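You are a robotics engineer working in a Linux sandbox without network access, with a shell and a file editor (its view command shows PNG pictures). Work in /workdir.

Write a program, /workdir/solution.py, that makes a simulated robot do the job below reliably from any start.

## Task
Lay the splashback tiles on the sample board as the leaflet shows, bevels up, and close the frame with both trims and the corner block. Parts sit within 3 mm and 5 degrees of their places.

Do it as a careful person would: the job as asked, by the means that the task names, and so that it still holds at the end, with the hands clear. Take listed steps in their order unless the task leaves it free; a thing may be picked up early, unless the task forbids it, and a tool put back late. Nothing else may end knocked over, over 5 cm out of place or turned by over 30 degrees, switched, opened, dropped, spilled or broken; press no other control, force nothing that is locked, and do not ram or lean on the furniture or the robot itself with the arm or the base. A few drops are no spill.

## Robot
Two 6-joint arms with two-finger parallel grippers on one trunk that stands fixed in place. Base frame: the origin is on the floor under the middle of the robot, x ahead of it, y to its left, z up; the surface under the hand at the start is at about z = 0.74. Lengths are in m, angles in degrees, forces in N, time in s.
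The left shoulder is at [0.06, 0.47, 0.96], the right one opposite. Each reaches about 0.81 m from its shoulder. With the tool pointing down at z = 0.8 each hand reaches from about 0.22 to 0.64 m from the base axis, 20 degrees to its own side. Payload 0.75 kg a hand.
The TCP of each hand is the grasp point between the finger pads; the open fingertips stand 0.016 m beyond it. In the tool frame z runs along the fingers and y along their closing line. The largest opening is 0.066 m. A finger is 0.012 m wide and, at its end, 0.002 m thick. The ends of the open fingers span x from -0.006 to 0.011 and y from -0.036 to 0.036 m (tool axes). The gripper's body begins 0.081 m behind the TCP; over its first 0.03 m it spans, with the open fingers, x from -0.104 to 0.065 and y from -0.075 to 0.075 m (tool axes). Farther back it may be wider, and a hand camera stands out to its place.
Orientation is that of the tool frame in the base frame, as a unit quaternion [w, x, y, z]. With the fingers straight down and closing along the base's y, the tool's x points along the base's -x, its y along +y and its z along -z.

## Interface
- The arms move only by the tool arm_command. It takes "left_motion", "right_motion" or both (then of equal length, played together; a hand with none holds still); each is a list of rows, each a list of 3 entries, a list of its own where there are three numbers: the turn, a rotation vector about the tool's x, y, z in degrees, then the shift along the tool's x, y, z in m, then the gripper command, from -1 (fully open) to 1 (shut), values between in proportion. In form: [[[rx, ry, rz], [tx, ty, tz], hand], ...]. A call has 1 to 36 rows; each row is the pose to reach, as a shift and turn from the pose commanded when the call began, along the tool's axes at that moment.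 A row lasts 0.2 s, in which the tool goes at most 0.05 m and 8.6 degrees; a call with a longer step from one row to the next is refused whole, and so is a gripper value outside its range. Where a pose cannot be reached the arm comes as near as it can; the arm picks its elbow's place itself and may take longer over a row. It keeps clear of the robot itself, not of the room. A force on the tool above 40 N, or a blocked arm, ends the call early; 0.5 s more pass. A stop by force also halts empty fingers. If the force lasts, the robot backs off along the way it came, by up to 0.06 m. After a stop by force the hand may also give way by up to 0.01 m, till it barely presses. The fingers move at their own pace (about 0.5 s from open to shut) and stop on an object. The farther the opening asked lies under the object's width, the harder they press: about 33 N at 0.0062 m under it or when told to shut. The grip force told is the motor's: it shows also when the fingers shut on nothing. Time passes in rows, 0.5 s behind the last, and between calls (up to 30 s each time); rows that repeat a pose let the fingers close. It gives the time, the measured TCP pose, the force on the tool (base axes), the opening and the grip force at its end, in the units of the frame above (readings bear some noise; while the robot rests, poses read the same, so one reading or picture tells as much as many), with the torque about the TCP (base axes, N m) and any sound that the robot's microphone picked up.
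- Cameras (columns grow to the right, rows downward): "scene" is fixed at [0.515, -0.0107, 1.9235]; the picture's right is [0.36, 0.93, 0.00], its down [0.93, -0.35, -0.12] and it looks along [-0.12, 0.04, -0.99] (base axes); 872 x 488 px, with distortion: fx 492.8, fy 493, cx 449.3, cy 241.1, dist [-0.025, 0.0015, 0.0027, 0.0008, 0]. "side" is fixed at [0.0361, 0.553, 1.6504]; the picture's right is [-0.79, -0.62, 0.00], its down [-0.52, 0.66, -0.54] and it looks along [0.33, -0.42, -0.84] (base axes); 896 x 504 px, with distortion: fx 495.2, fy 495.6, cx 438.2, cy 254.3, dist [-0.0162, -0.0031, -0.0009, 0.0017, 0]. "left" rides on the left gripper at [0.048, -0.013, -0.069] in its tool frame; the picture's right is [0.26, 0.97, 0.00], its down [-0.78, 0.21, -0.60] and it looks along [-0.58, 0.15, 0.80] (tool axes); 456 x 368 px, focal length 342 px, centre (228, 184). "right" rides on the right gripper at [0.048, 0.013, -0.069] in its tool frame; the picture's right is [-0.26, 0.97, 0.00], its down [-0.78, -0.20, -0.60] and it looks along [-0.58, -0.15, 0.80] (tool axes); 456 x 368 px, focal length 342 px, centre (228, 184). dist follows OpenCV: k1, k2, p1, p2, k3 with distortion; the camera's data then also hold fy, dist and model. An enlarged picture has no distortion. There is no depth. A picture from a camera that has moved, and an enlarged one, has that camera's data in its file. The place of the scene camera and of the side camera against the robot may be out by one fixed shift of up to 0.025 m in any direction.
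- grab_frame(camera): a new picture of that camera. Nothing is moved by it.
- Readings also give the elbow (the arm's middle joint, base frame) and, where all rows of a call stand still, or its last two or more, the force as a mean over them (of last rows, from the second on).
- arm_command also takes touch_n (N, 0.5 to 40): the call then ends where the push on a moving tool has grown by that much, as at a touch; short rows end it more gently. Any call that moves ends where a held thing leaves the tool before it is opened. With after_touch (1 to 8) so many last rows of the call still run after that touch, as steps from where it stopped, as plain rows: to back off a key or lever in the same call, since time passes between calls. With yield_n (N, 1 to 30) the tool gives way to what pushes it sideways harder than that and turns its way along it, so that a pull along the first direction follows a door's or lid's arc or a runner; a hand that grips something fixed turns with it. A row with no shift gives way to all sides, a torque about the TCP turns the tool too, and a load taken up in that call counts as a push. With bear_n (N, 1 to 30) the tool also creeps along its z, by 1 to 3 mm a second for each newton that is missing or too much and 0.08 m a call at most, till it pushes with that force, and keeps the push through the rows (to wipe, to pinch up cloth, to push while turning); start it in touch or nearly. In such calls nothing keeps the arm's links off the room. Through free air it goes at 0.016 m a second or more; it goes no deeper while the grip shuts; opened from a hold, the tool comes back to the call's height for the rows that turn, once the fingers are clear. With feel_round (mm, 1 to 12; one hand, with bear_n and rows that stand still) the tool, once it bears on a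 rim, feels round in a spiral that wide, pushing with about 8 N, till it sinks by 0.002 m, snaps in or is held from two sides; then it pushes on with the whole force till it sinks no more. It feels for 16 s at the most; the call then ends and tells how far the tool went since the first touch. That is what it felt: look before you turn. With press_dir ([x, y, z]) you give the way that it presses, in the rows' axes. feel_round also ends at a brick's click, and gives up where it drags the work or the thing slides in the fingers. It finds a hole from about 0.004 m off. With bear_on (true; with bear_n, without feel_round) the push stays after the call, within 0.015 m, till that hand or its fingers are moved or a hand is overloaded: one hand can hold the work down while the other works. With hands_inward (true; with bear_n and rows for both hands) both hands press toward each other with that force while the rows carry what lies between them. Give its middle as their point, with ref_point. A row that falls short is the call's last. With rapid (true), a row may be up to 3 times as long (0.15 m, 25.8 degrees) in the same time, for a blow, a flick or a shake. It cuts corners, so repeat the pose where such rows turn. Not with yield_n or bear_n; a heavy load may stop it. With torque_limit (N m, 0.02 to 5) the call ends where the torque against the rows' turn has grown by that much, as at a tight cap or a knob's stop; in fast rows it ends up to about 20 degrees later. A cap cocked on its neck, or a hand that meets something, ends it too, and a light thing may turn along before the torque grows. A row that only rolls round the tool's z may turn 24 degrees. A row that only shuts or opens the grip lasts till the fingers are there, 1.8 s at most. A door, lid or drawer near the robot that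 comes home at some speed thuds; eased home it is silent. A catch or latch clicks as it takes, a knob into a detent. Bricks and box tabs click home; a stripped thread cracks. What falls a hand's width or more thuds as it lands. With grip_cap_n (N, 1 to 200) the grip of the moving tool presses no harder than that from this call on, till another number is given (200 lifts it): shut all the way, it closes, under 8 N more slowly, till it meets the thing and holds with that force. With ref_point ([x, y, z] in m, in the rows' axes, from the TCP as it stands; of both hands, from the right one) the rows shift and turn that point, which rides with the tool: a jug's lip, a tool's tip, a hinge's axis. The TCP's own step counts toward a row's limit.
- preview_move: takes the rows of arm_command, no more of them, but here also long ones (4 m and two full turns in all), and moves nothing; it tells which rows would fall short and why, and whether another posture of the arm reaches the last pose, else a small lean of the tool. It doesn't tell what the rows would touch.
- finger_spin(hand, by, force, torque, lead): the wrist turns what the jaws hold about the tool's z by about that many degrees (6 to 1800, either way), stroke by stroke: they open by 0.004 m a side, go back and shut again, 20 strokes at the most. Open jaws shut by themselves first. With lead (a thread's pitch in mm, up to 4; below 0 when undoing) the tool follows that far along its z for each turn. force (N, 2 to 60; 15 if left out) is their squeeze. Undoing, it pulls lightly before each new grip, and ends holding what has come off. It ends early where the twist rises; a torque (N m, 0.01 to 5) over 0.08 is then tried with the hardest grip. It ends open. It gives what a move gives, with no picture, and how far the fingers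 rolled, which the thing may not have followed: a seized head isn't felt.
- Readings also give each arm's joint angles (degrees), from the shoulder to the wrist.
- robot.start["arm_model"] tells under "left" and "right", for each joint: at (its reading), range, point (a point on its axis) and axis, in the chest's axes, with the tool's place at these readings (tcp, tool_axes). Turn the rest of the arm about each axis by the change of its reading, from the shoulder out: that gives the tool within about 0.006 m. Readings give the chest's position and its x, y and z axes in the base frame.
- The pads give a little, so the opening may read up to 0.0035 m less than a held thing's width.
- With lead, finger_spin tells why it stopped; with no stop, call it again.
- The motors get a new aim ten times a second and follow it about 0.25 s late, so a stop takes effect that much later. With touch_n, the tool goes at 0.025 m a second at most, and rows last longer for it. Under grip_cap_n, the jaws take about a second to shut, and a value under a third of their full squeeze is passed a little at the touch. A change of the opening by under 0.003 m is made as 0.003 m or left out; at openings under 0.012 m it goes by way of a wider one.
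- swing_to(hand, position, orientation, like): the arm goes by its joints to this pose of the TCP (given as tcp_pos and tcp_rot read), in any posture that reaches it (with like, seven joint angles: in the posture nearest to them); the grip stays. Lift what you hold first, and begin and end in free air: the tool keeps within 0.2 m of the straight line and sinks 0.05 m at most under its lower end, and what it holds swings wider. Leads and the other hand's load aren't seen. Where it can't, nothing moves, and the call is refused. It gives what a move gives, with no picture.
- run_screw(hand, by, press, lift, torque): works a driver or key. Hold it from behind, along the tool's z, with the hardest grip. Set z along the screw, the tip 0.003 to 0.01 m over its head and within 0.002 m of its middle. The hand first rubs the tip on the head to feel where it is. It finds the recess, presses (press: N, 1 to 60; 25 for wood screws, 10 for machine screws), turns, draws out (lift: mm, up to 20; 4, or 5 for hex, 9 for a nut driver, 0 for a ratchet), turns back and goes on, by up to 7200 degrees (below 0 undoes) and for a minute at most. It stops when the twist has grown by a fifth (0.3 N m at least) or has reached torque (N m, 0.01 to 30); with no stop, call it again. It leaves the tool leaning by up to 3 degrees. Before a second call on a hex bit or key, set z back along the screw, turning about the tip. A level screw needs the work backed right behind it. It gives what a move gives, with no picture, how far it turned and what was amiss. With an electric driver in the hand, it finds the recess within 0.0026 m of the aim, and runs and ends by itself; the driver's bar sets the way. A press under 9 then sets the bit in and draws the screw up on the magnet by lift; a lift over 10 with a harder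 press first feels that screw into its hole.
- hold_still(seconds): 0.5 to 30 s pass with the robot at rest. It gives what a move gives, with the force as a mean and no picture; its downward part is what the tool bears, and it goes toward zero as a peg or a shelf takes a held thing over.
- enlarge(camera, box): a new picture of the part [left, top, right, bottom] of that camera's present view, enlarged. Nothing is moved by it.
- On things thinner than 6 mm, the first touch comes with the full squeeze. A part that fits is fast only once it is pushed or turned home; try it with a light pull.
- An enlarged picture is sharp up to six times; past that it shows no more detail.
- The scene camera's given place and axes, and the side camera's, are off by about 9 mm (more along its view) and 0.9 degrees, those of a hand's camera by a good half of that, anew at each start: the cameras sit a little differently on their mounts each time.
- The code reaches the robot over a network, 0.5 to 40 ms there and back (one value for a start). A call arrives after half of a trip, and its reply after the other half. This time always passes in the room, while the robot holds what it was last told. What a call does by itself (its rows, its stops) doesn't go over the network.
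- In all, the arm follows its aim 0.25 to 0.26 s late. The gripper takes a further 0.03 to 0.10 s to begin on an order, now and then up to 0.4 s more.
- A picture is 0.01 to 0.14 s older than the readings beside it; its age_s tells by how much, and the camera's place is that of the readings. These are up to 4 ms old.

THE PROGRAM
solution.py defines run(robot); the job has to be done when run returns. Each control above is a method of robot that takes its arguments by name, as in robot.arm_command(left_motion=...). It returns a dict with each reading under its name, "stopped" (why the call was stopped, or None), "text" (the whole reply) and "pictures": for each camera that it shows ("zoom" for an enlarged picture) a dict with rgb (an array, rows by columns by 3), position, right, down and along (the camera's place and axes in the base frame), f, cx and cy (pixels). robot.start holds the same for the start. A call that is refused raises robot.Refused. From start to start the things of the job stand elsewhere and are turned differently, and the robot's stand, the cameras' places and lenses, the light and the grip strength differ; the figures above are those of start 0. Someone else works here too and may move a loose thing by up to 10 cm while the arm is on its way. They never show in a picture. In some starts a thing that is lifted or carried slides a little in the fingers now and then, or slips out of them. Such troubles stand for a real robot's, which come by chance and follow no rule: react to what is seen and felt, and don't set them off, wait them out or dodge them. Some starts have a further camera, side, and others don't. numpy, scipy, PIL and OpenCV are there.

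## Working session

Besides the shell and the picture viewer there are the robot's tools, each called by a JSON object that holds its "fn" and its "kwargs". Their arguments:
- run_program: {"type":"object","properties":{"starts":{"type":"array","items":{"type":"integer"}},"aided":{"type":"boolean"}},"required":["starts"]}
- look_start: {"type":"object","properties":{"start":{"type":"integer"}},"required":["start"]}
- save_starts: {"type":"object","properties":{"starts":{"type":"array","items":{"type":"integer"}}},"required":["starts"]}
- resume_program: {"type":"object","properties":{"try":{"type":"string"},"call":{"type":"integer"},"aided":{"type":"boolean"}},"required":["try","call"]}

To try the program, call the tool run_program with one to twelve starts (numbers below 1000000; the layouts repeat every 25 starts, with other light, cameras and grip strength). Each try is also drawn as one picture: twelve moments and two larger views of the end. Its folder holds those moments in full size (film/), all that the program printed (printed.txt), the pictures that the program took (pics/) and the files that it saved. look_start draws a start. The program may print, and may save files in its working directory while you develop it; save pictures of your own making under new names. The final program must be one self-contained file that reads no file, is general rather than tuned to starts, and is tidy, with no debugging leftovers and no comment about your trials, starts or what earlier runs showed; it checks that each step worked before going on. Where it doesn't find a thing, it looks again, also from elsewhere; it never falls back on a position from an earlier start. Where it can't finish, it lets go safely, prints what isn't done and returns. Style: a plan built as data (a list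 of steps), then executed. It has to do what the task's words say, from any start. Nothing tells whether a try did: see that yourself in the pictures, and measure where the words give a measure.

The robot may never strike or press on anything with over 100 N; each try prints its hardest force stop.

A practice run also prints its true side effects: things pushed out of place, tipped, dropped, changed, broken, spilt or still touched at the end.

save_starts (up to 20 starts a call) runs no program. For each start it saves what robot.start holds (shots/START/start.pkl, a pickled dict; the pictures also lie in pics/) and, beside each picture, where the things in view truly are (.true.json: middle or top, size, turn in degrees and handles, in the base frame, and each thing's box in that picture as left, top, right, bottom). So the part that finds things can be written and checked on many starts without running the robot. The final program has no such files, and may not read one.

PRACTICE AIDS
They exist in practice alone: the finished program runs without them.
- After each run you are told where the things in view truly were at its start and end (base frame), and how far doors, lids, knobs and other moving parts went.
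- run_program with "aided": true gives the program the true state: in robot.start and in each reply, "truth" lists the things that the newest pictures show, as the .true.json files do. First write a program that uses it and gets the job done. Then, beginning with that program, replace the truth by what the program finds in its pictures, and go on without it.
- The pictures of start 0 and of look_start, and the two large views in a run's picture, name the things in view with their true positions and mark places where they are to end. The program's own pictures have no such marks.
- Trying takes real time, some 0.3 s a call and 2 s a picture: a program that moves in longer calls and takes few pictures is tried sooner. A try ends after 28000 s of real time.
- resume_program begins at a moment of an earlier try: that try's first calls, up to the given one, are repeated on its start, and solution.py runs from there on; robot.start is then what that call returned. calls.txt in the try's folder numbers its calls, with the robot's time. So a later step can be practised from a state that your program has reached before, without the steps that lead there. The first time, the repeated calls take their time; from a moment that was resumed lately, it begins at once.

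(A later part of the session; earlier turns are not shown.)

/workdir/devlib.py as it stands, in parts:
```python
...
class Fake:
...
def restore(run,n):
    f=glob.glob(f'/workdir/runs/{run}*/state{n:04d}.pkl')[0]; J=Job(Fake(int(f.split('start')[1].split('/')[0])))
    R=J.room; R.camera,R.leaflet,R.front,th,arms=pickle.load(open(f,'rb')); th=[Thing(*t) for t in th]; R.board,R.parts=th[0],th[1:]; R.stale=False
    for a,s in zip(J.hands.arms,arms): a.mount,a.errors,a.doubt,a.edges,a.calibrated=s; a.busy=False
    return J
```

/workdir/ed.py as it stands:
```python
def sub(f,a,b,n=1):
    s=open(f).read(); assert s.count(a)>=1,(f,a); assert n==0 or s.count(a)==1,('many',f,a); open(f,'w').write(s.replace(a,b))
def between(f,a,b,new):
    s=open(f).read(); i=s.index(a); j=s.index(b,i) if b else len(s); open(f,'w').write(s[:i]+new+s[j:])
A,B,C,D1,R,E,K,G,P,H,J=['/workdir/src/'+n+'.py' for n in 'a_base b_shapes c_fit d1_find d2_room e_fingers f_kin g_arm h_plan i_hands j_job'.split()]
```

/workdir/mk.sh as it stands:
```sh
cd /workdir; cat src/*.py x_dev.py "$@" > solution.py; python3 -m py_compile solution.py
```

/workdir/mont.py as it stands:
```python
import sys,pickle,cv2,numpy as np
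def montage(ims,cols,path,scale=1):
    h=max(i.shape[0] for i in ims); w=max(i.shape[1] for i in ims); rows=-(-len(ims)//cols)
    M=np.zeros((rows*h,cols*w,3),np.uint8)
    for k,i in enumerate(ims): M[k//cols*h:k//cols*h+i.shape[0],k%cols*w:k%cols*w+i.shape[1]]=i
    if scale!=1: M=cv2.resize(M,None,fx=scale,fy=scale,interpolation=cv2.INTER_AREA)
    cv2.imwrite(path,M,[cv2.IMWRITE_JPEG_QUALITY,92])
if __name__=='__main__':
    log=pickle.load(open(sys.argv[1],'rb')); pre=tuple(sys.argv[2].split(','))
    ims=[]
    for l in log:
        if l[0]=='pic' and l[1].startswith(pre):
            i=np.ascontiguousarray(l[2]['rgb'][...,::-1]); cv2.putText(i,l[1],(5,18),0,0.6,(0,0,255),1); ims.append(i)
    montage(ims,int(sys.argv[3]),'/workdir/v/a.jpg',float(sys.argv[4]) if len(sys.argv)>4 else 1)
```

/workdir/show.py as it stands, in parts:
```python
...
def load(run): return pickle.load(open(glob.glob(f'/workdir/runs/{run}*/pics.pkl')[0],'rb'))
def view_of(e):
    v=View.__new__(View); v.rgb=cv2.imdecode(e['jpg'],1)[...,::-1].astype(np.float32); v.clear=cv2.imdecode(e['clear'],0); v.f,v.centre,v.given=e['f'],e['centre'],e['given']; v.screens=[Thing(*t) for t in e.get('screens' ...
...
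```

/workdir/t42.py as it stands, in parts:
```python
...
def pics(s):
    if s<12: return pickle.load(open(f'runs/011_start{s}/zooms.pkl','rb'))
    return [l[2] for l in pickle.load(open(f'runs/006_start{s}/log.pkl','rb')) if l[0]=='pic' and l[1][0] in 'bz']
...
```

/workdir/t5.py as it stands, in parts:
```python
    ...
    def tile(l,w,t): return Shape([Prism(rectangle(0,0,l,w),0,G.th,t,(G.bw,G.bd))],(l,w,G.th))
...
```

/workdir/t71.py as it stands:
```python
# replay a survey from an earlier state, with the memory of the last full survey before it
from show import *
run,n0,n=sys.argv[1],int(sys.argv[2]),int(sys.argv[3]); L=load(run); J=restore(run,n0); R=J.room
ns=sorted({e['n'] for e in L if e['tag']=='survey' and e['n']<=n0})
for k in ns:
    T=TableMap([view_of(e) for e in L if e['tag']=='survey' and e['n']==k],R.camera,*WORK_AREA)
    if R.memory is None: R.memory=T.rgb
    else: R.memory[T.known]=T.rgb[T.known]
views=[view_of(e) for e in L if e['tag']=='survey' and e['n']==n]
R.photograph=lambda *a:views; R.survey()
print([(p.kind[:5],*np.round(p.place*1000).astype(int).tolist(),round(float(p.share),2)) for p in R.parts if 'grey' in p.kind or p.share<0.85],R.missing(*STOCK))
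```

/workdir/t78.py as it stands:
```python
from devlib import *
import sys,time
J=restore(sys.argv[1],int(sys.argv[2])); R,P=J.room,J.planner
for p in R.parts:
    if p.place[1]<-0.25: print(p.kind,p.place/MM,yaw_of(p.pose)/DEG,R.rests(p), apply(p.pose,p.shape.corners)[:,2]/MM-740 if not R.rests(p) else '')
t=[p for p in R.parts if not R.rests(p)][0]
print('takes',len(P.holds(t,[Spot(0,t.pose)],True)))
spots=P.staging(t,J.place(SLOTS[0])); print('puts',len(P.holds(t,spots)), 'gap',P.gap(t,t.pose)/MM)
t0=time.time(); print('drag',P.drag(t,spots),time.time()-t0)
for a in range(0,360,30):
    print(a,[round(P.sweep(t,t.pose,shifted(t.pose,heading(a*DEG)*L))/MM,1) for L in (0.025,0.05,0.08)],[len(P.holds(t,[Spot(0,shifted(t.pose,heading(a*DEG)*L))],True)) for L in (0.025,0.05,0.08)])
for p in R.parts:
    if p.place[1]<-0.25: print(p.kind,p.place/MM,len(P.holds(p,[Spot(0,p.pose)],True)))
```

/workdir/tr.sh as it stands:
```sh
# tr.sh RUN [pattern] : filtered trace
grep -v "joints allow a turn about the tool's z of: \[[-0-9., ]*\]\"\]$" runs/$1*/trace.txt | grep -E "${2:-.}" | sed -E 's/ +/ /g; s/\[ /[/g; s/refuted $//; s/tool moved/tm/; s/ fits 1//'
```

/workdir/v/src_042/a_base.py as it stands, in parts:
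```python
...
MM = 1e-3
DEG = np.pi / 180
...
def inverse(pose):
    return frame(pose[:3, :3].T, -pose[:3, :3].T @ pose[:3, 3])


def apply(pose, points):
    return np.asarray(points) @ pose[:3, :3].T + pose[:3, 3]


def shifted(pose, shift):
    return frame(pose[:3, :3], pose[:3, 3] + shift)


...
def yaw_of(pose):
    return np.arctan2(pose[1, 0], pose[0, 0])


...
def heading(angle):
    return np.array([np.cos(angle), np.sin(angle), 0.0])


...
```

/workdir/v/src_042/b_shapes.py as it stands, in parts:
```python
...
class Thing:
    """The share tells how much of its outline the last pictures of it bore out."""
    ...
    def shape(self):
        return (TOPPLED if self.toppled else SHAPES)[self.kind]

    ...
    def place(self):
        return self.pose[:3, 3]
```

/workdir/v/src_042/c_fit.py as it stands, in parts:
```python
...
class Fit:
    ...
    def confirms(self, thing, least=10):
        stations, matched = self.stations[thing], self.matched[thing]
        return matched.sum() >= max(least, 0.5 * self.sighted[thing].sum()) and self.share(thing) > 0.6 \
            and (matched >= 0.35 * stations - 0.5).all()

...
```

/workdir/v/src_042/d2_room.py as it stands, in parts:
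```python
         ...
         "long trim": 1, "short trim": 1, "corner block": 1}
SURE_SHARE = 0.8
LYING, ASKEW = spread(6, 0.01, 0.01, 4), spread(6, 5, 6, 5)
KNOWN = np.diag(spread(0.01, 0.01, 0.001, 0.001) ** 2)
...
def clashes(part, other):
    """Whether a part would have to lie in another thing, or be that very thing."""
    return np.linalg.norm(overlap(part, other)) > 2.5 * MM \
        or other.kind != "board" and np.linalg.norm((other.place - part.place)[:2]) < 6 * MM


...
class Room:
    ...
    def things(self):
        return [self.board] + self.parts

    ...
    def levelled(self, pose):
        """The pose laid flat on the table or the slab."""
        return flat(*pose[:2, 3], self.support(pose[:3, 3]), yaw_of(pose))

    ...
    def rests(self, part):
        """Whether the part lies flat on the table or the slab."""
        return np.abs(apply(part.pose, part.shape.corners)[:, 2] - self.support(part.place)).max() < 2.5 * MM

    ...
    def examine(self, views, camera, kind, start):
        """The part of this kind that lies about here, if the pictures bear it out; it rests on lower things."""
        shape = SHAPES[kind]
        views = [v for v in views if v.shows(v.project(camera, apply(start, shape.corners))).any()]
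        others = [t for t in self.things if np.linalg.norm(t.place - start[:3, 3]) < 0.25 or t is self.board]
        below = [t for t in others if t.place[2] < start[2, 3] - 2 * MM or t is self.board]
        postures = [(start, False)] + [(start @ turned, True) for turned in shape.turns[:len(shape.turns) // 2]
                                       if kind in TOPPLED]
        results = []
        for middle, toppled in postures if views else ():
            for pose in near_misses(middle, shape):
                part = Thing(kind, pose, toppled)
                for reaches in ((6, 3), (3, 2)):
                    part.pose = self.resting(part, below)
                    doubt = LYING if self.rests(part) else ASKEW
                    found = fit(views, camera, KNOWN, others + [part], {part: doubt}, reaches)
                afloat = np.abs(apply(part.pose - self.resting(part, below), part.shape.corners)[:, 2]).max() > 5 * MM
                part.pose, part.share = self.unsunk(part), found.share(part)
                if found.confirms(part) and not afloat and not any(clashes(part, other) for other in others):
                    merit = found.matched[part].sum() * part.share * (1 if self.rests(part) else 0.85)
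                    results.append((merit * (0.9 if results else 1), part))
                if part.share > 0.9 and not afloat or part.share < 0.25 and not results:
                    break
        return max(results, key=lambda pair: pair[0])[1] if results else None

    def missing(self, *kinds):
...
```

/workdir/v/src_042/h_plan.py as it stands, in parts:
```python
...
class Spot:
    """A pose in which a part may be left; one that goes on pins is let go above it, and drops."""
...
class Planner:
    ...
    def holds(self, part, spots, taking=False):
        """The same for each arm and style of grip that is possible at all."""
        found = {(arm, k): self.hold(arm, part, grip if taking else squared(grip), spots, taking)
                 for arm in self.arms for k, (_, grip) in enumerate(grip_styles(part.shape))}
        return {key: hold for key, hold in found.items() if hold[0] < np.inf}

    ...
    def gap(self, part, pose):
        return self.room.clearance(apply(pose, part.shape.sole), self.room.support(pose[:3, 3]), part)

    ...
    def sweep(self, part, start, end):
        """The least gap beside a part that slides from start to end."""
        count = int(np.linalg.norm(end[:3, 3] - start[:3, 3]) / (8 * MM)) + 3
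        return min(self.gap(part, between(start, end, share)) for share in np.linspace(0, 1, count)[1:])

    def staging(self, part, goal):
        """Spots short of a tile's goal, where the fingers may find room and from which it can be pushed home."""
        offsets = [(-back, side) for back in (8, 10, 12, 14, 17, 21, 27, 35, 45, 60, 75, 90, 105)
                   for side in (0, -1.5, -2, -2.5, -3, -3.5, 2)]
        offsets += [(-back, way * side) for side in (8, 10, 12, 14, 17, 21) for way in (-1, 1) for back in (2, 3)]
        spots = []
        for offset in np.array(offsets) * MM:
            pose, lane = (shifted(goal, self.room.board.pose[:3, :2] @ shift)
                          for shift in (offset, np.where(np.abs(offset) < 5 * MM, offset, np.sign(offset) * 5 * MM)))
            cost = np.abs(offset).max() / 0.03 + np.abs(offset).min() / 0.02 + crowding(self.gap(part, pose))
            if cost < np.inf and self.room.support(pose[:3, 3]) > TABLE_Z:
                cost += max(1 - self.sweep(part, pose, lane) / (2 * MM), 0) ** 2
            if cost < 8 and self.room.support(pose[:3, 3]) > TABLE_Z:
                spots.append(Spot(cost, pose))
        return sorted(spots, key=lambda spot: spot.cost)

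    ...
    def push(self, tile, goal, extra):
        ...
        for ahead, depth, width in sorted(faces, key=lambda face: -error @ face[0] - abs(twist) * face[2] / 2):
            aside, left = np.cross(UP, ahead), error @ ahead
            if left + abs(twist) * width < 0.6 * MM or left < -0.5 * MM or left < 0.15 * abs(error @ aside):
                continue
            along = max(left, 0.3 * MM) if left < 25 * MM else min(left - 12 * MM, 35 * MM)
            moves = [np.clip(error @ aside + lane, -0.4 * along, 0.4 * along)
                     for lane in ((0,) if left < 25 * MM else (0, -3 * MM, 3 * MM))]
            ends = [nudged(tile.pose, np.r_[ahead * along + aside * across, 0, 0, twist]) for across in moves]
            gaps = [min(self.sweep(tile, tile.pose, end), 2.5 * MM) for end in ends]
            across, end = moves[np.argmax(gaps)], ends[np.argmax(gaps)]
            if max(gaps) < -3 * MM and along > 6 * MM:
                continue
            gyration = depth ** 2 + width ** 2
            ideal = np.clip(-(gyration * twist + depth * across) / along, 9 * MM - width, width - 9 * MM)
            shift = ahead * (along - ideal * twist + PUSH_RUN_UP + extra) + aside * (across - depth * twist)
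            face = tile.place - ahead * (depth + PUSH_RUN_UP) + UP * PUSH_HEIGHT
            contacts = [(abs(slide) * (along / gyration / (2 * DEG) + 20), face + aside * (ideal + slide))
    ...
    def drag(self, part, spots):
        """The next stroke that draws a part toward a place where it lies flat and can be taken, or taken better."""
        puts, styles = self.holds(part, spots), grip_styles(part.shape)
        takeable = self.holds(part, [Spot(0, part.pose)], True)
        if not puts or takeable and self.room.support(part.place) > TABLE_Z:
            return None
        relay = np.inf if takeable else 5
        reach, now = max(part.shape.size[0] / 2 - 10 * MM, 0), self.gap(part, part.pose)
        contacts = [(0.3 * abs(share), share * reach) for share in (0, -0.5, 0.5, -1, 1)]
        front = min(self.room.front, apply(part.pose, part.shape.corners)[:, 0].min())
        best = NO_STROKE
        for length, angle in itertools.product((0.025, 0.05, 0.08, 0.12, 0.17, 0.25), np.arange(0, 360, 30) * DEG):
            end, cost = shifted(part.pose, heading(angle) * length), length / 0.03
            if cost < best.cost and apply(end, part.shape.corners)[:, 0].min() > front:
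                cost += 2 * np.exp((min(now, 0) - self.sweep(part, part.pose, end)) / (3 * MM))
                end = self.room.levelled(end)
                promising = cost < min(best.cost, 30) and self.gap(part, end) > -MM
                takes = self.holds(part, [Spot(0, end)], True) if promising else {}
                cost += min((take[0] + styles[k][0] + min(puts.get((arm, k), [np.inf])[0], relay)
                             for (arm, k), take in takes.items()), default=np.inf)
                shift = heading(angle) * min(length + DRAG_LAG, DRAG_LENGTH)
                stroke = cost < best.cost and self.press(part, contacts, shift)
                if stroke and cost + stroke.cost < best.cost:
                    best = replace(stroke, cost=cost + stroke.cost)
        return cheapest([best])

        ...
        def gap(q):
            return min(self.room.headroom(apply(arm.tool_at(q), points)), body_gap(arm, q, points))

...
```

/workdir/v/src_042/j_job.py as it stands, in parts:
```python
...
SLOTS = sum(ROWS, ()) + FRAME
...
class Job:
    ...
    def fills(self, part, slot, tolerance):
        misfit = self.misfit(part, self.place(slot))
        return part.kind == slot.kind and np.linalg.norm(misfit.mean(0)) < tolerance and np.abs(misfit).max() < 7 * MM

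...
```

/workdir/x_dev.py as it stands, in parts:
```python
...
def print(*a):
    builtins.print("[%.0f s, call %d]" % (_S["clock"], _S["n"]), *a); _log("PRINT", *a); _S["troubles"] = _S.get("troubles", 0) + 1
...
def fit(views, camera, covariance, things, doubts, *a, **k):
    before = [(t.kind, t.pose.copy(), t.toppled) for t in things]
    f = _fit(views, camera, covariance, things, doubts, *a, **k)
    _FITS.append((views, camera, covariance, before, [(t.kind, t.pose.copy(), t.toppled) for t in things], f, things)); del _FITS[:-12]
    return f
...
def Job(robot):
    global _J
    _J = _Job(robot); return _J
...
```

View /workdir/v/a.jpg

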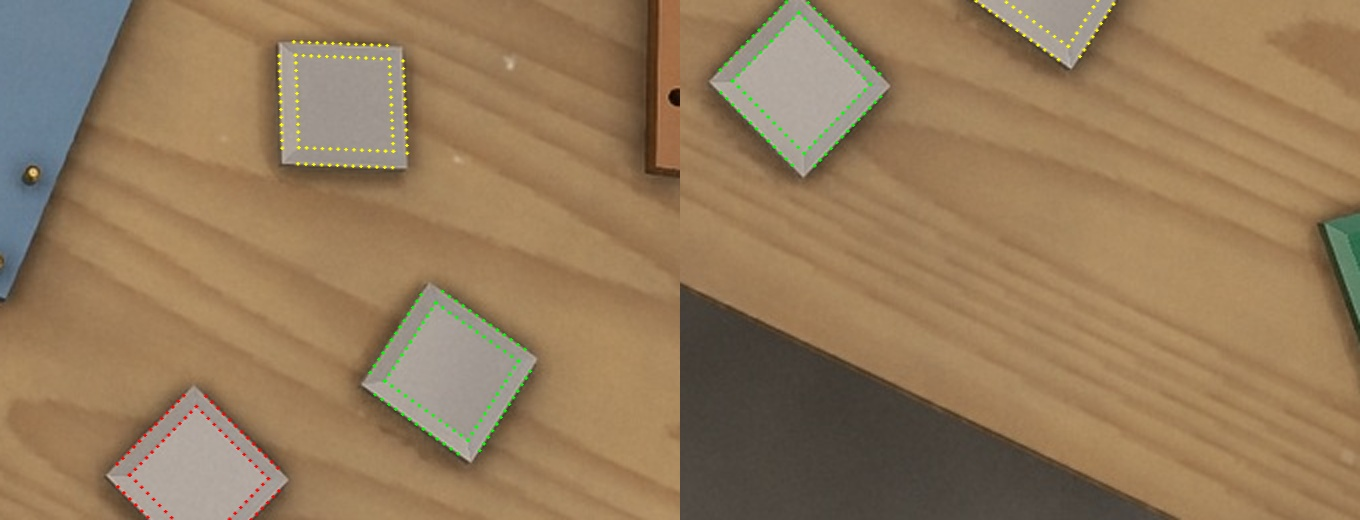

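```bash
cd /workdir && cat > /tmp/e.py <<'EOF'
from ed import *
sub(R,'''        """The part of this kind that lies about here, if the pictures bear it out; it rests on lower things."""
''','''        """The part of this kind that lies about here, if the pictures bear it out.

        It has to rest on lower things, and cannot lie over edges of theirs that are plainly seen.
        """
''')
sub(R,'''                if found.confirms(part) and not afloat and not any(clashes(part, other) for other in others):
                    merit = found.matched[part].sum() * part.share * (1 if self.rests(part) else 0.85)
                    results.append((merit * (0.9 if results else 1), part))
''','''                if found.confirms(part) and not afloat and not any(clashes(part, other) for other in others):
                    bare = fit(views, camera, KNOWN, others, {}, (2,))
                    covered = sum(max(bare.matched[t].sum() - found.matched[t].sum(), 0) for t in others)
                    merit = found.matched[part].sum() * part.share * (1 if self.rests(part) else 0.85)
                    DBG.append((kind, round(float(covered / merit), 2), round(float(part.share), 2), (part.place / MM).round().tolist()))
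                    results += [(merit * (0.9 if results else 1), part)] * bool(covered < 0.3 * merit)
''')
sub(R,'SURE_SHARE = 0.8','SURE_SHARE = 0.8; DBG = []')
EOF
PYTHONPATH=. python3 /tmp/e.py && cat >> t71.py <<'EOF'
print([d for d in DBG])
EOF
python3 t71.py 044 73 85
```

```text
[('grey ', 561, 106, 740, 1.0), ('grey ', 524, 247, 740, 1.0), ('grey ', 445, 249, 740, 1.0), ('grey ', 358, 156, 740, 0.98)] 1
[('black tile', 0.0, 0.94, [591.0, -54.0, 752.0])]
```

```bash
cd /workdir && sed 's/    else: R.memory\[T.known\]=T.rgb\[T.known\]//' t71.py > /tmp/t71b.py && bash tr.sh 044 '.' | awk '$2>=73 && $2<=85' | grep -E 'CARRY|PUSH|survey' | cut -c1-200; cat >> /tmp/t71b.py <<'EOF'
R=restore(run,n).room; ph=[p for p in R.parts if p.place[2]>0.758][0]; R.parts.remove(ph); DBG.clear()
print(R.examine(views,R.camera,ph.kind,ph.pose),DBG)
EOF
PYTHONPATH=. python3 /tmp/t71b.py 044 73 85
```

```text
 247.4 73 survey: pics to #27; 16 parts, missing ['black tile']; laid: 
 247.4 73 PUSH right black tile shift [39. 1.6 0. ] tilt 25 cost 0.3 expect slot[-16.3 -2.3 -0. ] max 16.3
 271.2 85 survey: pics to #29; 17 parts, missing []; laid: 0:-13.8,-3.2/1.4 0:-1.0,-0.5/0.8 black:b(-26.3_-50.4_21.4_|_-0.5_-1.8_90.8)
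 271.2 85 CARRY left grey tile [561.1 105.7 740. ] cost 0.8 tilt 30 off 0 spots 120Traceback (most recent call last):
  File "/tmp/t71b.py", line 2, in <module>
    from show import *
  File "/workdir/show.py", line 2, in <module>
    from devlib import *
  File "/workdir/devlib.py", line 2, in <module>
    for _f in sorted(glob.glob('/workdir/src/*.py')): exec(compile(open(_f).read(),_f,'exec'))
                                                      ~~~~^^^^^^^^^^^^^^^^^^^^^^^^^^^^^^^^^^^^
  File "/workdir/src/a_base.py", line 6, in <module>
    import cv2
ModuleNotFoundError: No module named 'cv2'
```

```bash
cd /workdir && echo $PYTHONPATH; cp /tmp/t71b.py t71b.py; python3 t71b.py 044 73 85
```

```text
[('grey ', 561, 106, 740, 1.0), ('grey ', 524, 247, 740, 1.0), ('grey ', 445, 249, 740, 1.0), ('grey ', 358, 156, 740, 0.98)] 1
[('black tile', 0.0, 0.94, [591.0, -54.0, 752.0])]
None [('black tile', 0.96, 0.96, [587.0, -52.0, 761.0])]
```

```bash
cd /workdir && ls v/sv_*.pkl | wc -l; for f in t72 t58; do cp $f.py ${f}b.py; echo "print(len(DBG),[d for d in DBG if d[1]>0.1])" >> ${f}b.py; done; (timeout 570 python3 t72b.py 0 > v/o0.txt 2>&1 &  timeout 570 python3 t72b.py 1 > v/o1.txt 2>&1; wait); cut -c1-1500 v/o0.txt v/o1.txt
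```

```text
81
036_start195 1020 black tile [530. 107. 752.] d 98.4 missing 1 [('half tile', [481.0, 80.0, 752.0], 0.67), ('grey tile', [480.0, 156.0, 752.0], 0.81)]
036_start195 844 black tile [530. 107. 752.] d 98.2 missing 1 [('half tile', [481.0, 81.0, 752.0], 0.75), ('grey tile', [480.0, 156.0, 752.0], 0.81)]
036_start189 809 black tile [548. 129. 752.] d 99.2 missing 1 [('half tile', [498.0, 156.0, 752.0], 0.73)]
036_start189 306 black tile [541. -69. 752.] d 98.1 missing 1 [('grey tile', [493.0, -18.0, 752.0], 0.8)]
035_start135 1004 grey tile [597.  32. 752.] d 1.5 missing 0 []
033_start120 905 black tile [550. 305. 752.] d 98.7 missing 1 [('half tile', [501.0, 329.0, 752.0], 0.73), ('grey tile', [501.0, 256.0, 752.0], 0.81)]
142 forgotten 6 not found again
424 [('black tile', 0.16, 1.0, [527.0, 304.0, 752.0]), ('black tile', 0.39, 1.0, [530.0, 107.0, 752.0]), ('half tile', 0.14, 0.67, [481.0, 80.0, 752.0]), ('half tile', 0.2, 0.67, [481.0, 80.0, 752.0]), ('half tile', 0.2, 0.67, [481.0, 80.0, 752.0]), ('half tile', 0.14, 0.67, [481.0, 80.0, 752.0]), ('half tile', 0.2, 0.67, [481.0, 80.0, 752.0]), ('half tile', 0.14, 0.67, [481.0, 80.0, 752.0]), ('black tile', 0.54, 0.85, [528.0, 205.0, 752.0]), ('black tile', 0.12, 0.85, [528.0, 205.0, 752.0]), ('black tile', 0.17, 0.85, [528.0, 205.0, 752.0]), ('black tile', 0.54, 0.85, [528.0, 205.0, 752.0]), ('black tile', 0.54, 0.85, [528.0, 205.0, 752.0]), ('black tile', 0.53, 0.85, [528.0, 200.0, 752.0]), ('black tile', 0.4, 1.0, [530.0, 107.0, 752.0]), ('half tile', 0.51, 0.75, [530.0, 82.0, 752.0]), ('half tile', 0.17, 0.75, [530.0, 82.0, 752.0]), ('half tile', 0.55, 0.75, [529.0, 132.0, 752.0]), ('half tile', 0.55, 0.75, [529.0, 132.0, 752.0]), ('half tile', 0.31, 0.75, [529.0, 132.0, 752.0]), ('half tile', 0.27, 0.75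, [529.0, 132.0, 752.0]), ('black tile', 0.38, 1.0, [530.0, 107.0, 752.0]), ('black tile', 0.52, 0.85, [528.0, 205.0, 752.0]), ('black tile', 0.51, 0.85, [528.0, 205.0, 752.0]), ('black tile', 0.52, 0.85, [528.0, 205.0, 752.0]), ('black tile', 0.53, 0.84, [528.0, 200.0, 752.0]), ('black tile', 0.38, 1.0, [530.0, 107.0, 752.0]), ('half tile', 0.51, 0.75, [529.0, 126.0, 752.0]), ('half tile', 0.55, 0.75, [529.0, 132.0, 752.0]), ('half tile', 0.51, 0.75, [530.0, 82.0, 752.0])
036_start190 897 black tile [588.  60. 752.] d 98.4 missing 1 [('half tile', [538.0, 84.0, 752.0], 0.77), ('grey tile', [539.0, 10.0, 752.0], 0.78)]
032_start115 853 black tile [590.  45. 752.] d 98.8 missing 1 [('half tile', [540.0, 69.0, 752.0], 0.73), ('grey tile', [540.0, -5.0, 752.0], 0.76), ('black tile', [589.0, -55.0, 752.0], 0.77)]
032_start115 968 black tile [590.  45. 752.] d 98.8 missing 1 [('half tile', [540.0, 68.0, 752.0], 0.74), ('grey tile', [540.0, -5.0, 752.0], 0.76), ('black tile', [589.0, -55.0, 752.0], 0.77)]
160 forgotten 3 not found again
397 [('black tile', 0.11, 1.0, [602.0, 58.0, 752.0]), ('corner block', 0.11, 0.72, [585.0, -387.0, 740.0]), ('corner block', 0.11, 0.72, [585.0, -387.0, 740.0]), ('corner block', 0.11, 0.72, [583.0, -387.0, 740.0]), ('corner block', 0.12, 0.67, [587.0, -386.0, 740.0]), ('corner block', 0.11, 0.72, [584.0, -388.0, 740.0]), ('corner block', 0.11, 0.72, [584.0, -388.0, 740.0]), ('corner block', 0.12, 0.67, [585.0, -391.0, 740.0]), ('corner block', 0.11, 0.72, [584.0, -386.0, 740.0]), ('black tile', 0.72, 0.83, [587.0, 60.0, 752.0]), ('black tile', 0.7, 0.83, [587.0, 60.0, 752.0]), ('black tile', 0.7, 0.83, [587.0, 60.0, 752.0]), ('black tile', 0.72, 0.83, [587.0, 60.0, 752.0]), ('black tile', 0.72, 0.83, [587.0, 60.0, 752.0]), ('black tile', 0.47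, 0.85, [588.0, -38.0, 752.0]), ('black tile', 0.47, 0.85, [588.0, -38.0, 752.0]), ('black tile', 0.47, 0.85, [588.0, -38.0, 752.0]), ('black tile', 0.32, 0.85, [588.0, -38.0, 752.0]), ('black tile', 0.47, 0.85, [588.0, -38.0, 752.0]), ('grey tile', 0.49, 1.0, [587.0, 60.0, 752.0]), ('half tile', 0.58, 0.75, [588.0, 36.0, 752.0]), ('half tile', 0.82, 0.75, [587.0, 85.0, 752.0]), ('half tile', 0.82, 0.75, [587.0, 85.0, 752.0]), ('half tile', 0.82, 0.75, [587.0, 85.0, 752.0]), ('half tile', 0.82, 0.75, [587.0, 85.0, 752.0]), ('half tile', 0.82, 0.75, [587.0, 85.0, 752.0]), ('black tile', 0.14, 1.0, [647.0, 80.0, 752.0]), ('corner block', 0.19, 1.0, [349.0, -210.0, 752.0]), ('corner block', 0.59, 0.71, [347.0, -211.0, 763.0]), ('corner bloc
```

```bash
cd /workdir && cat > /tmp/e.py <<'EOF'
from ed import *
between(R,'''                if found.confirms(part) and not afloat and not any(clashes''','''                if part.share > 0.9 and not afloat''','''                if found.confirms(part) and not afloat and not any(clashes(part, other) for other in others):
                    merit, covered = found.matched[part].sum() * part.share, 0
                    if not self.rests(part):
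                        bare = fit(views, camera, KNOWN, others, {}, (2,))
                        merit, covered = 0.85 * merit, sum((bare.matched[t] - found.matched[t]).sum() for t in below[1:])
                    DBG.append((kind, round(float(covered / merit), 2), round(float(part.share), 2), (part.place / MM).round().tolist()))
                    if covered < 0.4 * merit:
                        results.append((merit * (0.9 if results else 1), part))
''')
EOF
python3 /tmp/e.py; sed -n '/def examine/,/def missing/p' src/d2_room.py; python3 t71b.py 044 73 85
```

```text
    def examine(self, views, camera, kind, start):
        """The part of this kind that lies about here, if the pictures bear it out.

        It has to rest on lower things, and cannot lie over edges of theirs that are plainly seen.
        """
        shape = SHAPES[kind]
        views = [v for v in views if v.shows(v.project(camera, apply(start, shape.corners))).any()]
        others = [t for t in self.things if np.linalg.norm(t.place - start[:3, 3]) < 0.25 or t is self.board]
        below = [t for t in others if t.place[2] < start[2, 3] - 2 * MM or t is self.board]
        postures = [(start, False)] + [(start @ turned, True) for turned in shape.turns[:len(shape.turns) // 2]
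                                       if kind in TOPPLED]
        results = []
        for middle, toppled in postures if views else ():
            for pose in near_misses(middle, shape):
                part = Thing(kind, pose, toppled)
                for reaches in ((6, 3), (3, 2)):
                    part.pose = self.resting(part, below)
                    doubt = LYING if self.rests(part) else ASKEW
                    found = fit(views, camera, KNOWN, others + [part], {part: doubt}, reaches)
                afloat = np.abs(apply(part.pose - self.resting(part, below), part.shape.corners)[:, 2]).max() > 5 * MM
                part.pose, part.share = self.unsunk(part), found.share(part)
                if found.confirms(part) and not afloat and not any(clashes(part, other) for other in others):
                    merit, covered = found.matched[part].sum() * part.share, 0
                    if not self.rests(part):
                        bare = fit(views, camera, KNOWN, others, {}, (2,))
                        merit, covered = 0.85 * merit, sum((bare.matched[t] - found.matched[t]).sum() for t in below[1:])
                    DBG.append((kind, round(float(covered / merit), 2), round(float(part.share), 2), (part.place / MM).round().tolist()))
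                    if covered < 0.4 * merit:
                        results.append((merit * (0.9 if results else 1), part))
                if part.share > 0.9 and not afloat or part.share < 0.25 and not results:
                    break
        return max(results, key=lambda pair: pair[0])[1] if results else None

    def missing(self, *kinds):
[('grey ', 561, 106, 740, 1.0), ('grey ', 524, 247, 740, 1.0), ('grey ', 445, 249, 740, 1.0), ('grey ', 358, 156, 740, 0.98)] 1
[('black tile', 0.0, 0.94, [591.0, -54.0, 752.0])]
None [('black tile', 0.93, 0.96, [587.0, -52.0, 761.0])]
```

```bash
cd /workdir && cat > t80.py <<'EOF'
# every survey in which a part was believed askew: forget it, examine again
from show import *
import sys
for d in sorted(glob.glob('runs/0[2-4]*_start*')):
    run=d[5:]
    if not os.path.exists(d+'/pics.pkl'): continue
    todo=[];last=set()
    for f in sorted(glob.glob(d+'/state*.pkl')):
        n=int(f[-8:-4])
        try: R=restore(run,n).room
        except Exception as e: break
        for k,p in enumerate(R.parts):
            key=(p.kind,*(p.place*50).round())
            if not R.rests(p) and not p.shape.holes and key not in last: last.add(key); todo.append((n,k))
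    if not todo: continue
    L=load(run)
    for n,k in todo[:3]:
        R=restore(run,n).room; p=R.parts.pop(k); views=[view_of(e) for e in L if e['tag']=='survey' and e['n']==n]
        DBG.clear(); r=R.examine(views,R.camera,p.kind,p.pose)
        print(run,n,p.kind,(p.place/MM).round(),'found' if r else 'NONE',DBG[:3],flush=True)
EOF
timeout 570 python3 t80.py | cut -c1-250
```

```text
024_start102 359 half tile [ 530. -333.  745.] NONE []
024_start110 513 green tile [541.  10. 756.] found [('green tile', 0.0, 1.0, [541.0, 10.0, 756.0])]
024_start110 959 half tile [ 607. -118.  757.] found [('half tile', 0.0, 1.0, [608.0, -119.0, 752.0])]
033_start123 330 half tile [ 448. -236.  746.] found [('half tile', 0.0, 0.95, [448.0, -236.0, 746.0])]
034_start134 1078 half tile [485. 112. 755.] found [('half tile', -0.23, 0.83, [485.0, 112.0, 756.0]), ('half tile', 0.0, 1.0, [477.0, 113.0, 752.0])]
036_start179 73 black tile [560. -54. 759.] found [('black tile', -0.01, 0.94, [560.0, -54.0, 761.0])]
037_start176 188 black tile [403.  11. 757.] found [('black tile', 0.0, 0.97, [403.0, 11.0, 757.0])]
037_start188 1007 corner block [346. -65. 759.] found [('corner block', 0.85, 0.64, [338.0, -60.0, 755.0]), ('corner block', -0.16, 0.63, [345.0, -57.0, 760.0])]
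037_start188 1260 corner block [327. -58. 747.] NONE []
041_start16 70 black tile [ 477. -431.  744.] found [('black tile', -0.01, 0.96, [477.0, -431.0, 746.0])]
042_start16 632 half tile [ 435. -297.  759.] found [('half tile', 0.0, 0.9, [435.0, -297.0, 759.0]), ('half tile', 0.0, 0.91, [435.0, -297.0, 759.0])]
044_start16 85 black tile [592. -52. 761.] NONE [('black tile', 0.93, 0.96, [587.0, -52.0, 761.0])]
044_start16 280 black tile [590. -55. 762.] NONE []
```

```bash
cd /workdir && cat > /tmp/e.py <<'EOF'
from ed import *
sub(R,'SURE_SHARE = 0.8; DBG = []','SURE_SHARE = 0.8')
between(R,'''                if found.confirms(part) and not afloat and not any(clashes''','''                if part.share > 0.9 and not afloat''','''                if found.confirms(part) and not afloat and not any(clashes(part, other) for other in others):
                    merit, covered = found.matched[part].sum() * part.share, 0
                    if not self.rests(part):
                        bare, merit = fit(views, camera, KNOWN, others, {}, (2,)), 0.85 * merit
                        covered = sum((bare.matched[t] - found.matched[t]).sum() for t in below[1:])
                    if covered < 0.4 * merit:
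                        results.append((merit * (0.9 if results else 1), part))
''')
EOF
python3 /tmp/e.py; awk 'length>120' src/*.py; timeout 300 python3 t79.py v 1048 2>&1 | cut -c1-200 | tail -32
```

```text
  carry left grey tile [497. 240.] -> [ -86.  -100.5] cost 1.0 tilt 22 off 0
    push right [16.5  1.5] cost 0.2 tilt 25 lean 0.42 flat 0.01
  carry left grey tile [457. 365.] -> [ -94.5 -201.9] cost 2.7 tilt 43 off -13
    push right [24.9  4.2] cost 0.2 tilt 25 lean 0.37 flat -0.04
  carry right half tile [ 437. -251.] -> [ -86.3 -275. ] cost 0.6 tilt 0 off 0
    push right [16.8  2.9] cost 0.3 tilt 25 lean 0.37 flat -0.03
  carry left black tile [266. 413.] -> [-134.2  -53.6] cost 1.0 tilt 0 off 0
    push left [15.2  4.3] cost 0.2 tilt 25 lean 0.41 flat -0.03
   moved short trim [ 0.5  -0.53]
  carry right green tile [ 292. -409.] -> [-135.4 -151.7] cost 0.9 tilt 0 off 0
    push right [16.4  3.3] cost 0.2 tilt 25 lean 0.41 flat -0.02
  carry left black tile [645. 251.] -> [-149.7 -250.5] cost 2.8 tilt 43 off -13
    push right [18.7  0.4] cost 0.3 tilt 25 lean 0.37 flat -0.05
    push right [15.3  2.2] cost 0.2 tilt 25 lean 0.37 flat -0.04
  carry right half tile [ 663. -328.] -> [-176.9  -45.3] cost 2.1 tilt 22 off 0
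    push right [ 4.3 24.9] cost 0.2 tilt 25 lean 0.42 flat 0.00
  carry right half tile [ 414. -336.] -> [-175.5 -264.5] cost 0.6 tilt 0 off 0
    push right [  2.1 -16.2] cost 0.2 tilt 25 lean 0.42 flat 0.02
  carry left grey tile [352. 394.] -> [-184.6 -102.6] cost 0.8 tilt 0 off 0
    push right [16.1  3.9] cost 0.2 tilt 25 lean 0.42 flat 0.00
   slip grey tile [339.12 -40.38 754.73] 21
Trouble: sim slip.
  carry right long trim [282. -39.] -> [-109.5 -447.1] cost 0.0 tilt 0 off 0
Trouble: no grey tile can be reached.
Trouble: no grey tile can be reached.
Trouble: no grey tile can be reached.
Trouble: no grey tile can be reached.
Trouble: no grey tile can be reached.
Trouble: no grey tile can be reached.
Trouble: no grey tile can be reached.
Trouble: no grey tile can be reached.
1048 FAIL t 33 {calls: 339, head: 7, carry: 17, maxcost: 2.8, push: 15, pushcost: 0.3, relay: 1, slips: 2, askew: 2, moved: 2, troubles: [no grey tile can be reached., no grey tile can be reached., no
```

```bash
cd /workdir && cat > t81.py <<'EOF'
from devlib import *
import sys,time
seed=int(sys.argv[1]); J=Job(Fake(seed%25)); R,P=J.room,J.planner
R.camera,R.leaflet,R.front,th,arms,R.clutter=pickle.load(open(f'v/fail{seed}.pkl','rb')); th=[Thing(*t) for t in th]; R.board,R.parts=th[0],th[1:]
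for a,s in zip(J.hands.arms,arms): a.mount,a.errors,a.doubt,a.edges,a.calibrated=s; a.busy=False
t=[p for p in R.parts if not R.rests(p)][0]
print(apply(inverse(R.board.pose),apply(t.pose,t.shape.corners))/MM,'front',(R.front-R.board.place[0])/MM)
slot=SLOTS[int(sys.argv[2])]
spots=P.staging(t,J.place(slot,(1.2*MM,0.7*MM))); print('spots',len(spots),'puts',len(P.holds(t,spots)), 'gap',P.gap(t,t.pose)/MM,'takes',len(P.holds(t,[Spot(0,t.pose)],True)))
for p in R.parts:
    if not any(J.fills(p,s,5*MM) for s in SLOTS): print(p.kind,apply(inverse(R.board.pose),p.place)/MM,yaw_of(p.pose)/DEG)
print('drag',P.drag(t,spots))
for a in range(0,360,30):
    print(a,[round(P.sweep(t,t.pose,shifted(t.pose,heading(a*DEG)*L))/MM,1) for L in (0.025,0.05,0.08)],[len(P.holds(t,[Spot(0,R.levelled(shifted(t.pose,heading(a*DEG)*L)))],True)) for L in (0.025,0.05,0.08)])
EOF
python3 t81.py 1048 12
```

```text
[[-220.81 -104.8     9.99]
 [-241.13 -200.98    2.28]
 [-196.38 -211.81   19.47]
 [-176.06 -115.64   27.18]] front -334.2509229795988
spots 38 puts 53 gap -inf takes 0
grey tile [-208.6  -158.31   14.73] -101.93342438312013
short trim [ -47.54 -645.19    0.  ] 10.0
long trim [-109.46 -447.08    0.  ] 30.63583939605529
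corner block [-158. -587.    0.] 0.0
drag None
0 [-inf, -inf, -inf] [37, 0, 0]
30 [-inf, -inf, -inf] [24, 0, 0]
60 [-inf, -inf, -inf] [8, 0, 0]
90 [-inf, -inf, -inf] [1, 0, 0]
120 [-inf, -inf, -inf] [0, 0, 0]
150 [-inf, -inf, -inf] [0, 14, 56]
180 [-inf, -inf, -inf] [0, 47, 52]
210 [-inf, -inf, -inf] [0, 12, 56]
240 [-inf, -inf, -inf] [0, 0, 0]
270 [-inf, -inf, -inf] [55, 50, 38]
300 [-inf, -inf, -inf] [54, 32, 0]
330 [-inf, -inf, -inf] [48, 0, 0]
```

```bash
cd /workdir && cat > /tmp/e.py <<'EOF'
from ed import *
sub(P,'''        relay = np.inf if takeable else 5
        reach, now = max(part.shape.size[0] / 2 - 10 * MM, 0), self.gap(part, part.pose)
''','''        relay, start = np.inf if takeable else 5, self.room.levelled(part.pose)
        reach, now = max(part.shape.size[0] / 2 - 10 * MM, 0), self.gap(part, start)
''')
sub(P,'''            end, cost = shifted(part.pose, heading(angle) * length), length / 0.03''','''            end, cost = shifted(start, heading(angle) * length), length / 0.03''')
sub(P,'''self.sweep(part, part.pose, end)) / (3 * MM))''','''self.sweep(part, start, end)) / (3 * MM))''')
EOF
python3 /tmp/e.py; python3 t81.py 1048 12 | grep -A4 drag | cut -c1-250; python3 t78.py 041_start16 70 | grep -A4 drag | cut -c1-200;  timeout 300 python3 t79.py v 1048 2>&1 | cut -c1-200 | tail -12
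```

```text
drag Stroke(cost=np.float64(5.263313141194505), arm=<devlib.Arm object at 0x7f80f5614050>, part=Thing(kind='grey tile', pose=array([[-0.21,  0.91, -0.36,  0.34],
       [-0.98, -0.22,  0.  , -0.04],
       [-0.08,  0.35,  0.93,  0.75],
       [ 0.  ,  0.  ,  0.  ,  1.  ]]), toppled=False, share=1.0), start=array([[-0.5 , -0.87,  0.  ,  0.34],
       [-0.87,  0.5 ,  0.  , -0.04],
drag Stroke(cost=np.float64(5.339494696477043), arm=<devlib.Arm object at 0x7faa5814c050>, part=Thing(kind='black tile', pose=array([[-0.85, -0.51, -0.14,  0.48],
       [ 0.53, -0.82, -0.2 , -0.43],
       [-0.01, -0.24,  0.97,  0.74],
       [ 0.  ,  0.  ,  0.  ,  1.  ]]), toppled=False, share=1.0), start=array([[-1.  ,  0.  ,  0.  ,  0.48],
       [ 0.  ,  1.  ,  0.  , -0.44],
  carry left grey tile [352. 394.] -> [-184.6 -102.6] cost 0.8 tilt 0 off 0
    push right [16.1  3.9] cost 0.2 tilt 25 lean 0.42 flat 0.00
   slip grey tile [339.12 -40.38 754.73] 21
Trouble: sim slip.
  drag grey tile [ 0.34 -0.04] [ 0.04 -0.07  0.  ] 0
  carry right grey tile [ 377. -105.] -> [-185.4 -200.3] cost 1.6 tilt 0 off 0
    push right [16.9  2.7] cost 0.2 tilt 25 lean 0.37 flat -0.04
    push right [0.  8.6] cost 2.1 tilt 25 lean 0.36 flat -0.05
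  carry right corner block [ 390. -469.] -> [-207.  -305.8] cost 0.1 tilt 0 off 0
  carry right long trim [282. -39.] -> [-207.  -148.9] cost 1.7 tilt 12 off 0
  carry right short trim [ 500. -527.] -> [ -99.5 -305.8] cost 1.8 tilt 0 off 0
1048 OK t 25 {calls: 410, head: 7, carry: 20, maxcost: 2.8, push: 17, pushcost: 2.1, relay: 1, slips: 2, askew: 2, moved: 2, drag: 1}
```

```bash
cd /workdir && grep -n "sweep" src/*.py && cat > /tmp/e.py <<'EOF'
from ed import *
sub(P,'''        """The least gap beside a part that slides from start to end."""''','''        """The gaps beside a part, step by step, as it slides from start to end."""''')
sub(P,'''        return min(self.gap(part, between(start, end, share)) for share in np.linspace(0, 1, count)[1:])''','''        return np.array([self.gap(part, between(start, end, share)) for share in np.linspace(0, 1, count)[1:]])''')
sub(P,'''self.sweep(part, pose, lane) / (2 * MM)''','''self.sweep(part, pose, lane).min() / (2 * MM)''')
sub(P,'''min(self.sweep(tile, tile.pose, end), 2.5 * MM)''','''min(*self.sweep(tile, tile.pose, end), 2.5 * MM)''')
sub(P,'''                cost += 2 * np.exp((min(now, 0) - self.sweep(part, start, end)) / (3 * MM))
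                end = self.room.levelled(end)
''','''                gaps, end = self.sweep(part, start, end), self.room.levelled(end)
                cost += 2 * np.exp((min(now, 0) - gaps.min()) / (3 * MM)) + (gaps < -MM).sum()
''')
EOF
python3 /tmp/e.py; awk 'length>120' src/*.py; sed -i 's/P.sweep(\(t,t.pose,shifted(t.pose,heading(a\*DEG)\*L)\))/P.sweep(\1).min()/' t78.py t81.py; timeout 300 python3 t79.py v 1048 2>&1 | cut -c1-200 | tail -9; (timeout 500 python3 t79.py $(seq 1100 1111) > v/o0.txt 2>&1 & timeout 500 python3 t79.py $(seq 1112 1124) > v/o1.txt 2>&1; wait); cut -c1-220 v/o0.txt v/o1.txt
```

```text
src/h_plan.py:226:    def sweep(self, part, start, end):
src/h_plan.py:242:                cost += max(1 - self.sweep(part, pose, lane) / (2 * MM), 0) ** 2
src/h_plan.py:283:            gaps = [min(self.sweep(tile, tile.pose, end), 2.5 * MM) for end in ends]
src/h_plan.py:328:                cost += 2 * np.exp((min(now, 0) - self.sweep(part, start, end)) / (3 * MM))
  drag grey tile [ 0.34 -0.04] [-0.06  0.    0.  ] 0
  carry right grey tile [284. -40.] -> [-185. -200.] cost 1.5 tilt 0 off 0
    push right [16.4  2.5] cost 0.2 tilt 25 lean 0.36 flat -0.05
    push right [5.9 0.5] cost 0.2 tilt 25 lean 0.36 flat -0.05
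    push right [0.  8.6] cost 2.1 tilt 25 lean 0.36 flat -0.05
  carry right corner block [ 390. -469.] -> [-207.  -305.8] cost 0.1 tilt 0 off 0
  carry right long trim [ 438. -329.] -> [-207.  -148.9] cost 1.8 tilt 12 off 0
  carry right short trim [ 500. -527.] -> [ -99.5 -305.8] cost 1.8 tilt 0 off 0
1048 OK t 34 {calls: 429, head: 7, carry: 21, maxcost: 2.8, push: 18, pushcost: 2.1, relay: 1, slips: 2, askew: 2, moved: 2, drag: 1}
1100 OK t 25 {calls: 471, head: 8, carry: 20, maxcost: 4.6, push: 24, pushcost: 1.2, relay: 2, slips: 2, askew: 2, moved: 1}
1101 OK t 31 {calls: 456, head: 10, carry: 18, slips: 1, askew: 1, maxcost: 4.5, push: 21, pushcost: 1.6, relay: 2, drag: 2}
1102 OK t 30 {calls: 479, head: 4, carry: 21, slips: 4, askew: 4, maxcost: 2.2, push: 18, pushcost: 1.7, relay: 5, drag: 1}
1103 OK t 27 {calls: 492, head: 28, carry: 18, maxcost: 5.2, push: 25, pushcost: 1.4, relay: 4, moved: 2, drag: 1}
1104 OK t 30 {calls: 475, head: 12, carry: 20, maxcost: 4.4, push: 20, pushcost: 1.5, relay: 5, slips: 4, askew: 4}
1105 OK t 22 {calls: 400, head: 6, carry: 19, maxcost: 3.3, push: 17, pushcost: 1.7, relay: 1, slips: 2, askew: 1}
1106 OK t 39 {calls: 516, head: 33, carry: 21, maxcost: 4.9, push: 23, pushcost: 1.5, relay: 3, drag: 3, slips: 4, askew: 4}
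1107 OK t 27 {calls: 484, head: 17, carry: 19, maxcost: 4.3, push: 26, pushcost: 1.4, drag: 2, slips: 2, askew: 2}
1108 OK t 49 {calls: 439, head: 19, carry: 18, maxcost: 4.5, push: 20, pushcost: 1.2, relay: 2, slips: 1, askew: 1, drag: 1}
1109 OK t 47 {calls: 484, head: 22, carry: 18, maxcost: 4.8, push: 23, pushcost: 1.7, relay: 4, slips: 1, askew: 1, drag: 1, moved: 1}
1110 OK t 43 {calls: 498, head: 17, carry: 19, maxcost: 4.5, push: 22, pushcost: 1.9, slips: 3, askew: 3, drag: 4, relay: 3}
1111 OK t 29 {calls: 454, head: 1, carry: 20, slips: 2, askew: 2, drag: 1, maxcost: 3.5, push: 21, pushcost: 1.8, relay: 2, moved: 1}
1112 OK t 39 {calls: 450, head: -14, carry: 21, maxcost: 4.2, push: 18, pushcost: 1.6, slips: 4, askew: 4, drag: 3, relay: 1, moved: 1}
1113 OK t 24 {calls: 433, head: 6, carry: 20, moved: 1, maxcost: 2.5, push: 19, pushcost: 2.0, slips: 2, askew: 2, relay: 2}
1114 OK t 20 {calls: 381, head: 8, carry: 19, maxcost: 2.5, push: 15, pushcost: 1.4, moved: 1, slips: 1, askew: 1, relay: 1}
1115 OK t 41 {calls: 458, head: 9, carry: 20, maxcost: 4.5, push: 21, pushcost: 1.8, relay: 2, drag: 1, slips: 2, askew: 2, moved: 1}
1116 OK t 39 {calls: 486, head: 8, carry: 20, maxcost: 2.7, push: 19, pushcost: 1.6, relay: 5, slips: 4, askew: 3, drag: 2}
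1117 OK t 22 {calls: 409, head: 4, carry: 20, maxcost: 3.1, push: 17, pushcost: 1.7, relay: 1, slips: 3, askew: 2}
1118 OK t 24 {calls: 409, head: 3, carry: 21, slips: 4, askew: 4, maxcost: 3.5, push: 16, pushcost: 1.6, relay: 1}
1119 OK t 59 {calls: 502, head: 9, carry: 20, maxcost: 4.3, push: 24, pushcost: 1.2, relay: 3, slips: 4, askew: 4, drag: 2}
1120 OK t 28 {calls: 430, head: 5, carry: 22, slips: 4, askew: 4, maxcost: 3.1, push: 17, pushcost: 1.2, moved: 1, relay: 2}
1121 OK t 50 {calls: 494, head: 20, carry: 17, maxcost: 4.9, push: 24, pushcost: 1.1, relay: 4, moved: 1, over: [(1, np.float64(1.1))], drag: 2}
1122 OK t 29 {calls: 454, head: 24, carry: 17, maxcost: 5.0, push: 22, pushcost: 1.9, relay: 3, slips: 1, askew: 1, drag: 1}
1123 OK t 24 {calls: 434, head: 7, carry: 19, maxcost: 3.0, push: 21, pushcost: 1.9, slips: 2, askew: 1, relay: 1, moved: 1}
1124 OK t 27 {calls: 411, head: 20, carry: 20, maxcost: 3.0, push: 16, pushcost: 1.7, relay: 1, slips: 3, askew: 1, drag: 1, moved: 1}
```

```bash
cd /workdir && timeout 300 python3 t79.py v 1112 2>&1 | cut -c1-220 | grep -B4 -A2 '!!'; grep -o "head: -[0-9]*" v/simd.txt | sort | uniq -c; grep "head: -" v/simd.txt | cut -c1-60
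```

```text
Trouble: sim slip.
   moved long trim [0.23 0.12]
  carry left grey tile [363. 184.] -> [-184.6 -102.4] cost 0.7 tilt 0 off 0
    push left [16.1  3.6] cost 0.4 tilt 15 lean 0.26 flat -0.00
   !! head -4 left ['carry', 'carry', 'put', 'put', 'travel'] load grey tile from [0.25 0.37 0.76] to [0.33 0.02 0.8 ] ends [-4, 59]
  carry left grey tile [239. 372.] -> [-184.  -198.8] cost 1.9 tilt 22 off 0
    push left [15.4  1.3] cost 0.4 tilt 15 lean 0.26 flat 0.00
    push right [-0.   7.7] cost 1.6 tilt 15 lean 0.25 flat -0.47
  carry right corner block [ 340. -323.] -> [-207.  -305.8] cost 0.2 tilt 0 off 0
   !! head -10 right ['do', 'pin', 'fetch', 'bear', 'bear_on'] load None from [0.22 0.11 0.77] to [0.29 0.13 0.75] ends [9, 16]
  drag long trim [0.23 0.12] [0.05 0.03 0.  ] 25
  carry right long trim [274. 145.] -> [-207.  -148.9] cost 1.9 tilt 22 off 0
   !! head -14 right ['do', 'pin', 'press', 'bear', 'bear_on'] load None from [0.3  0.14 0.76] to [0.3  0.14 0.79] ends [3, 12]
  carry right short trim [ 616. -283.] -> [ -99.5 -305.8] cost 1.8 tilt 12 off 0
1112 OK t 39 {calls: 450, head: -14, carry: 21, maxcost: 4.2, push: 18, pushcost: 1.6, slips: 4, askew: 4, drag: 3, relay: 1, moved: 1}
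      2 head: -1
      1 head: -10
1000 OK t 27 {calls: 453, head: -1, carry: 20, maxcost: 3.6,
1037 OK t 36 {calls: 422, head: -10, carry: 18, maxcost: 4.5
1062 OK t 29 {calls: 430, head: -1, carry: 18, slips: 1, ask
```

```bash
cd /workdir && rm -rf v/src_045 && cp -r src v/src_045 && bash mk.sh && df -h . | tail -1 && du -sh runs
```

```text
/dev/vda        252G   17G   66G  20% /
14G	runs
```

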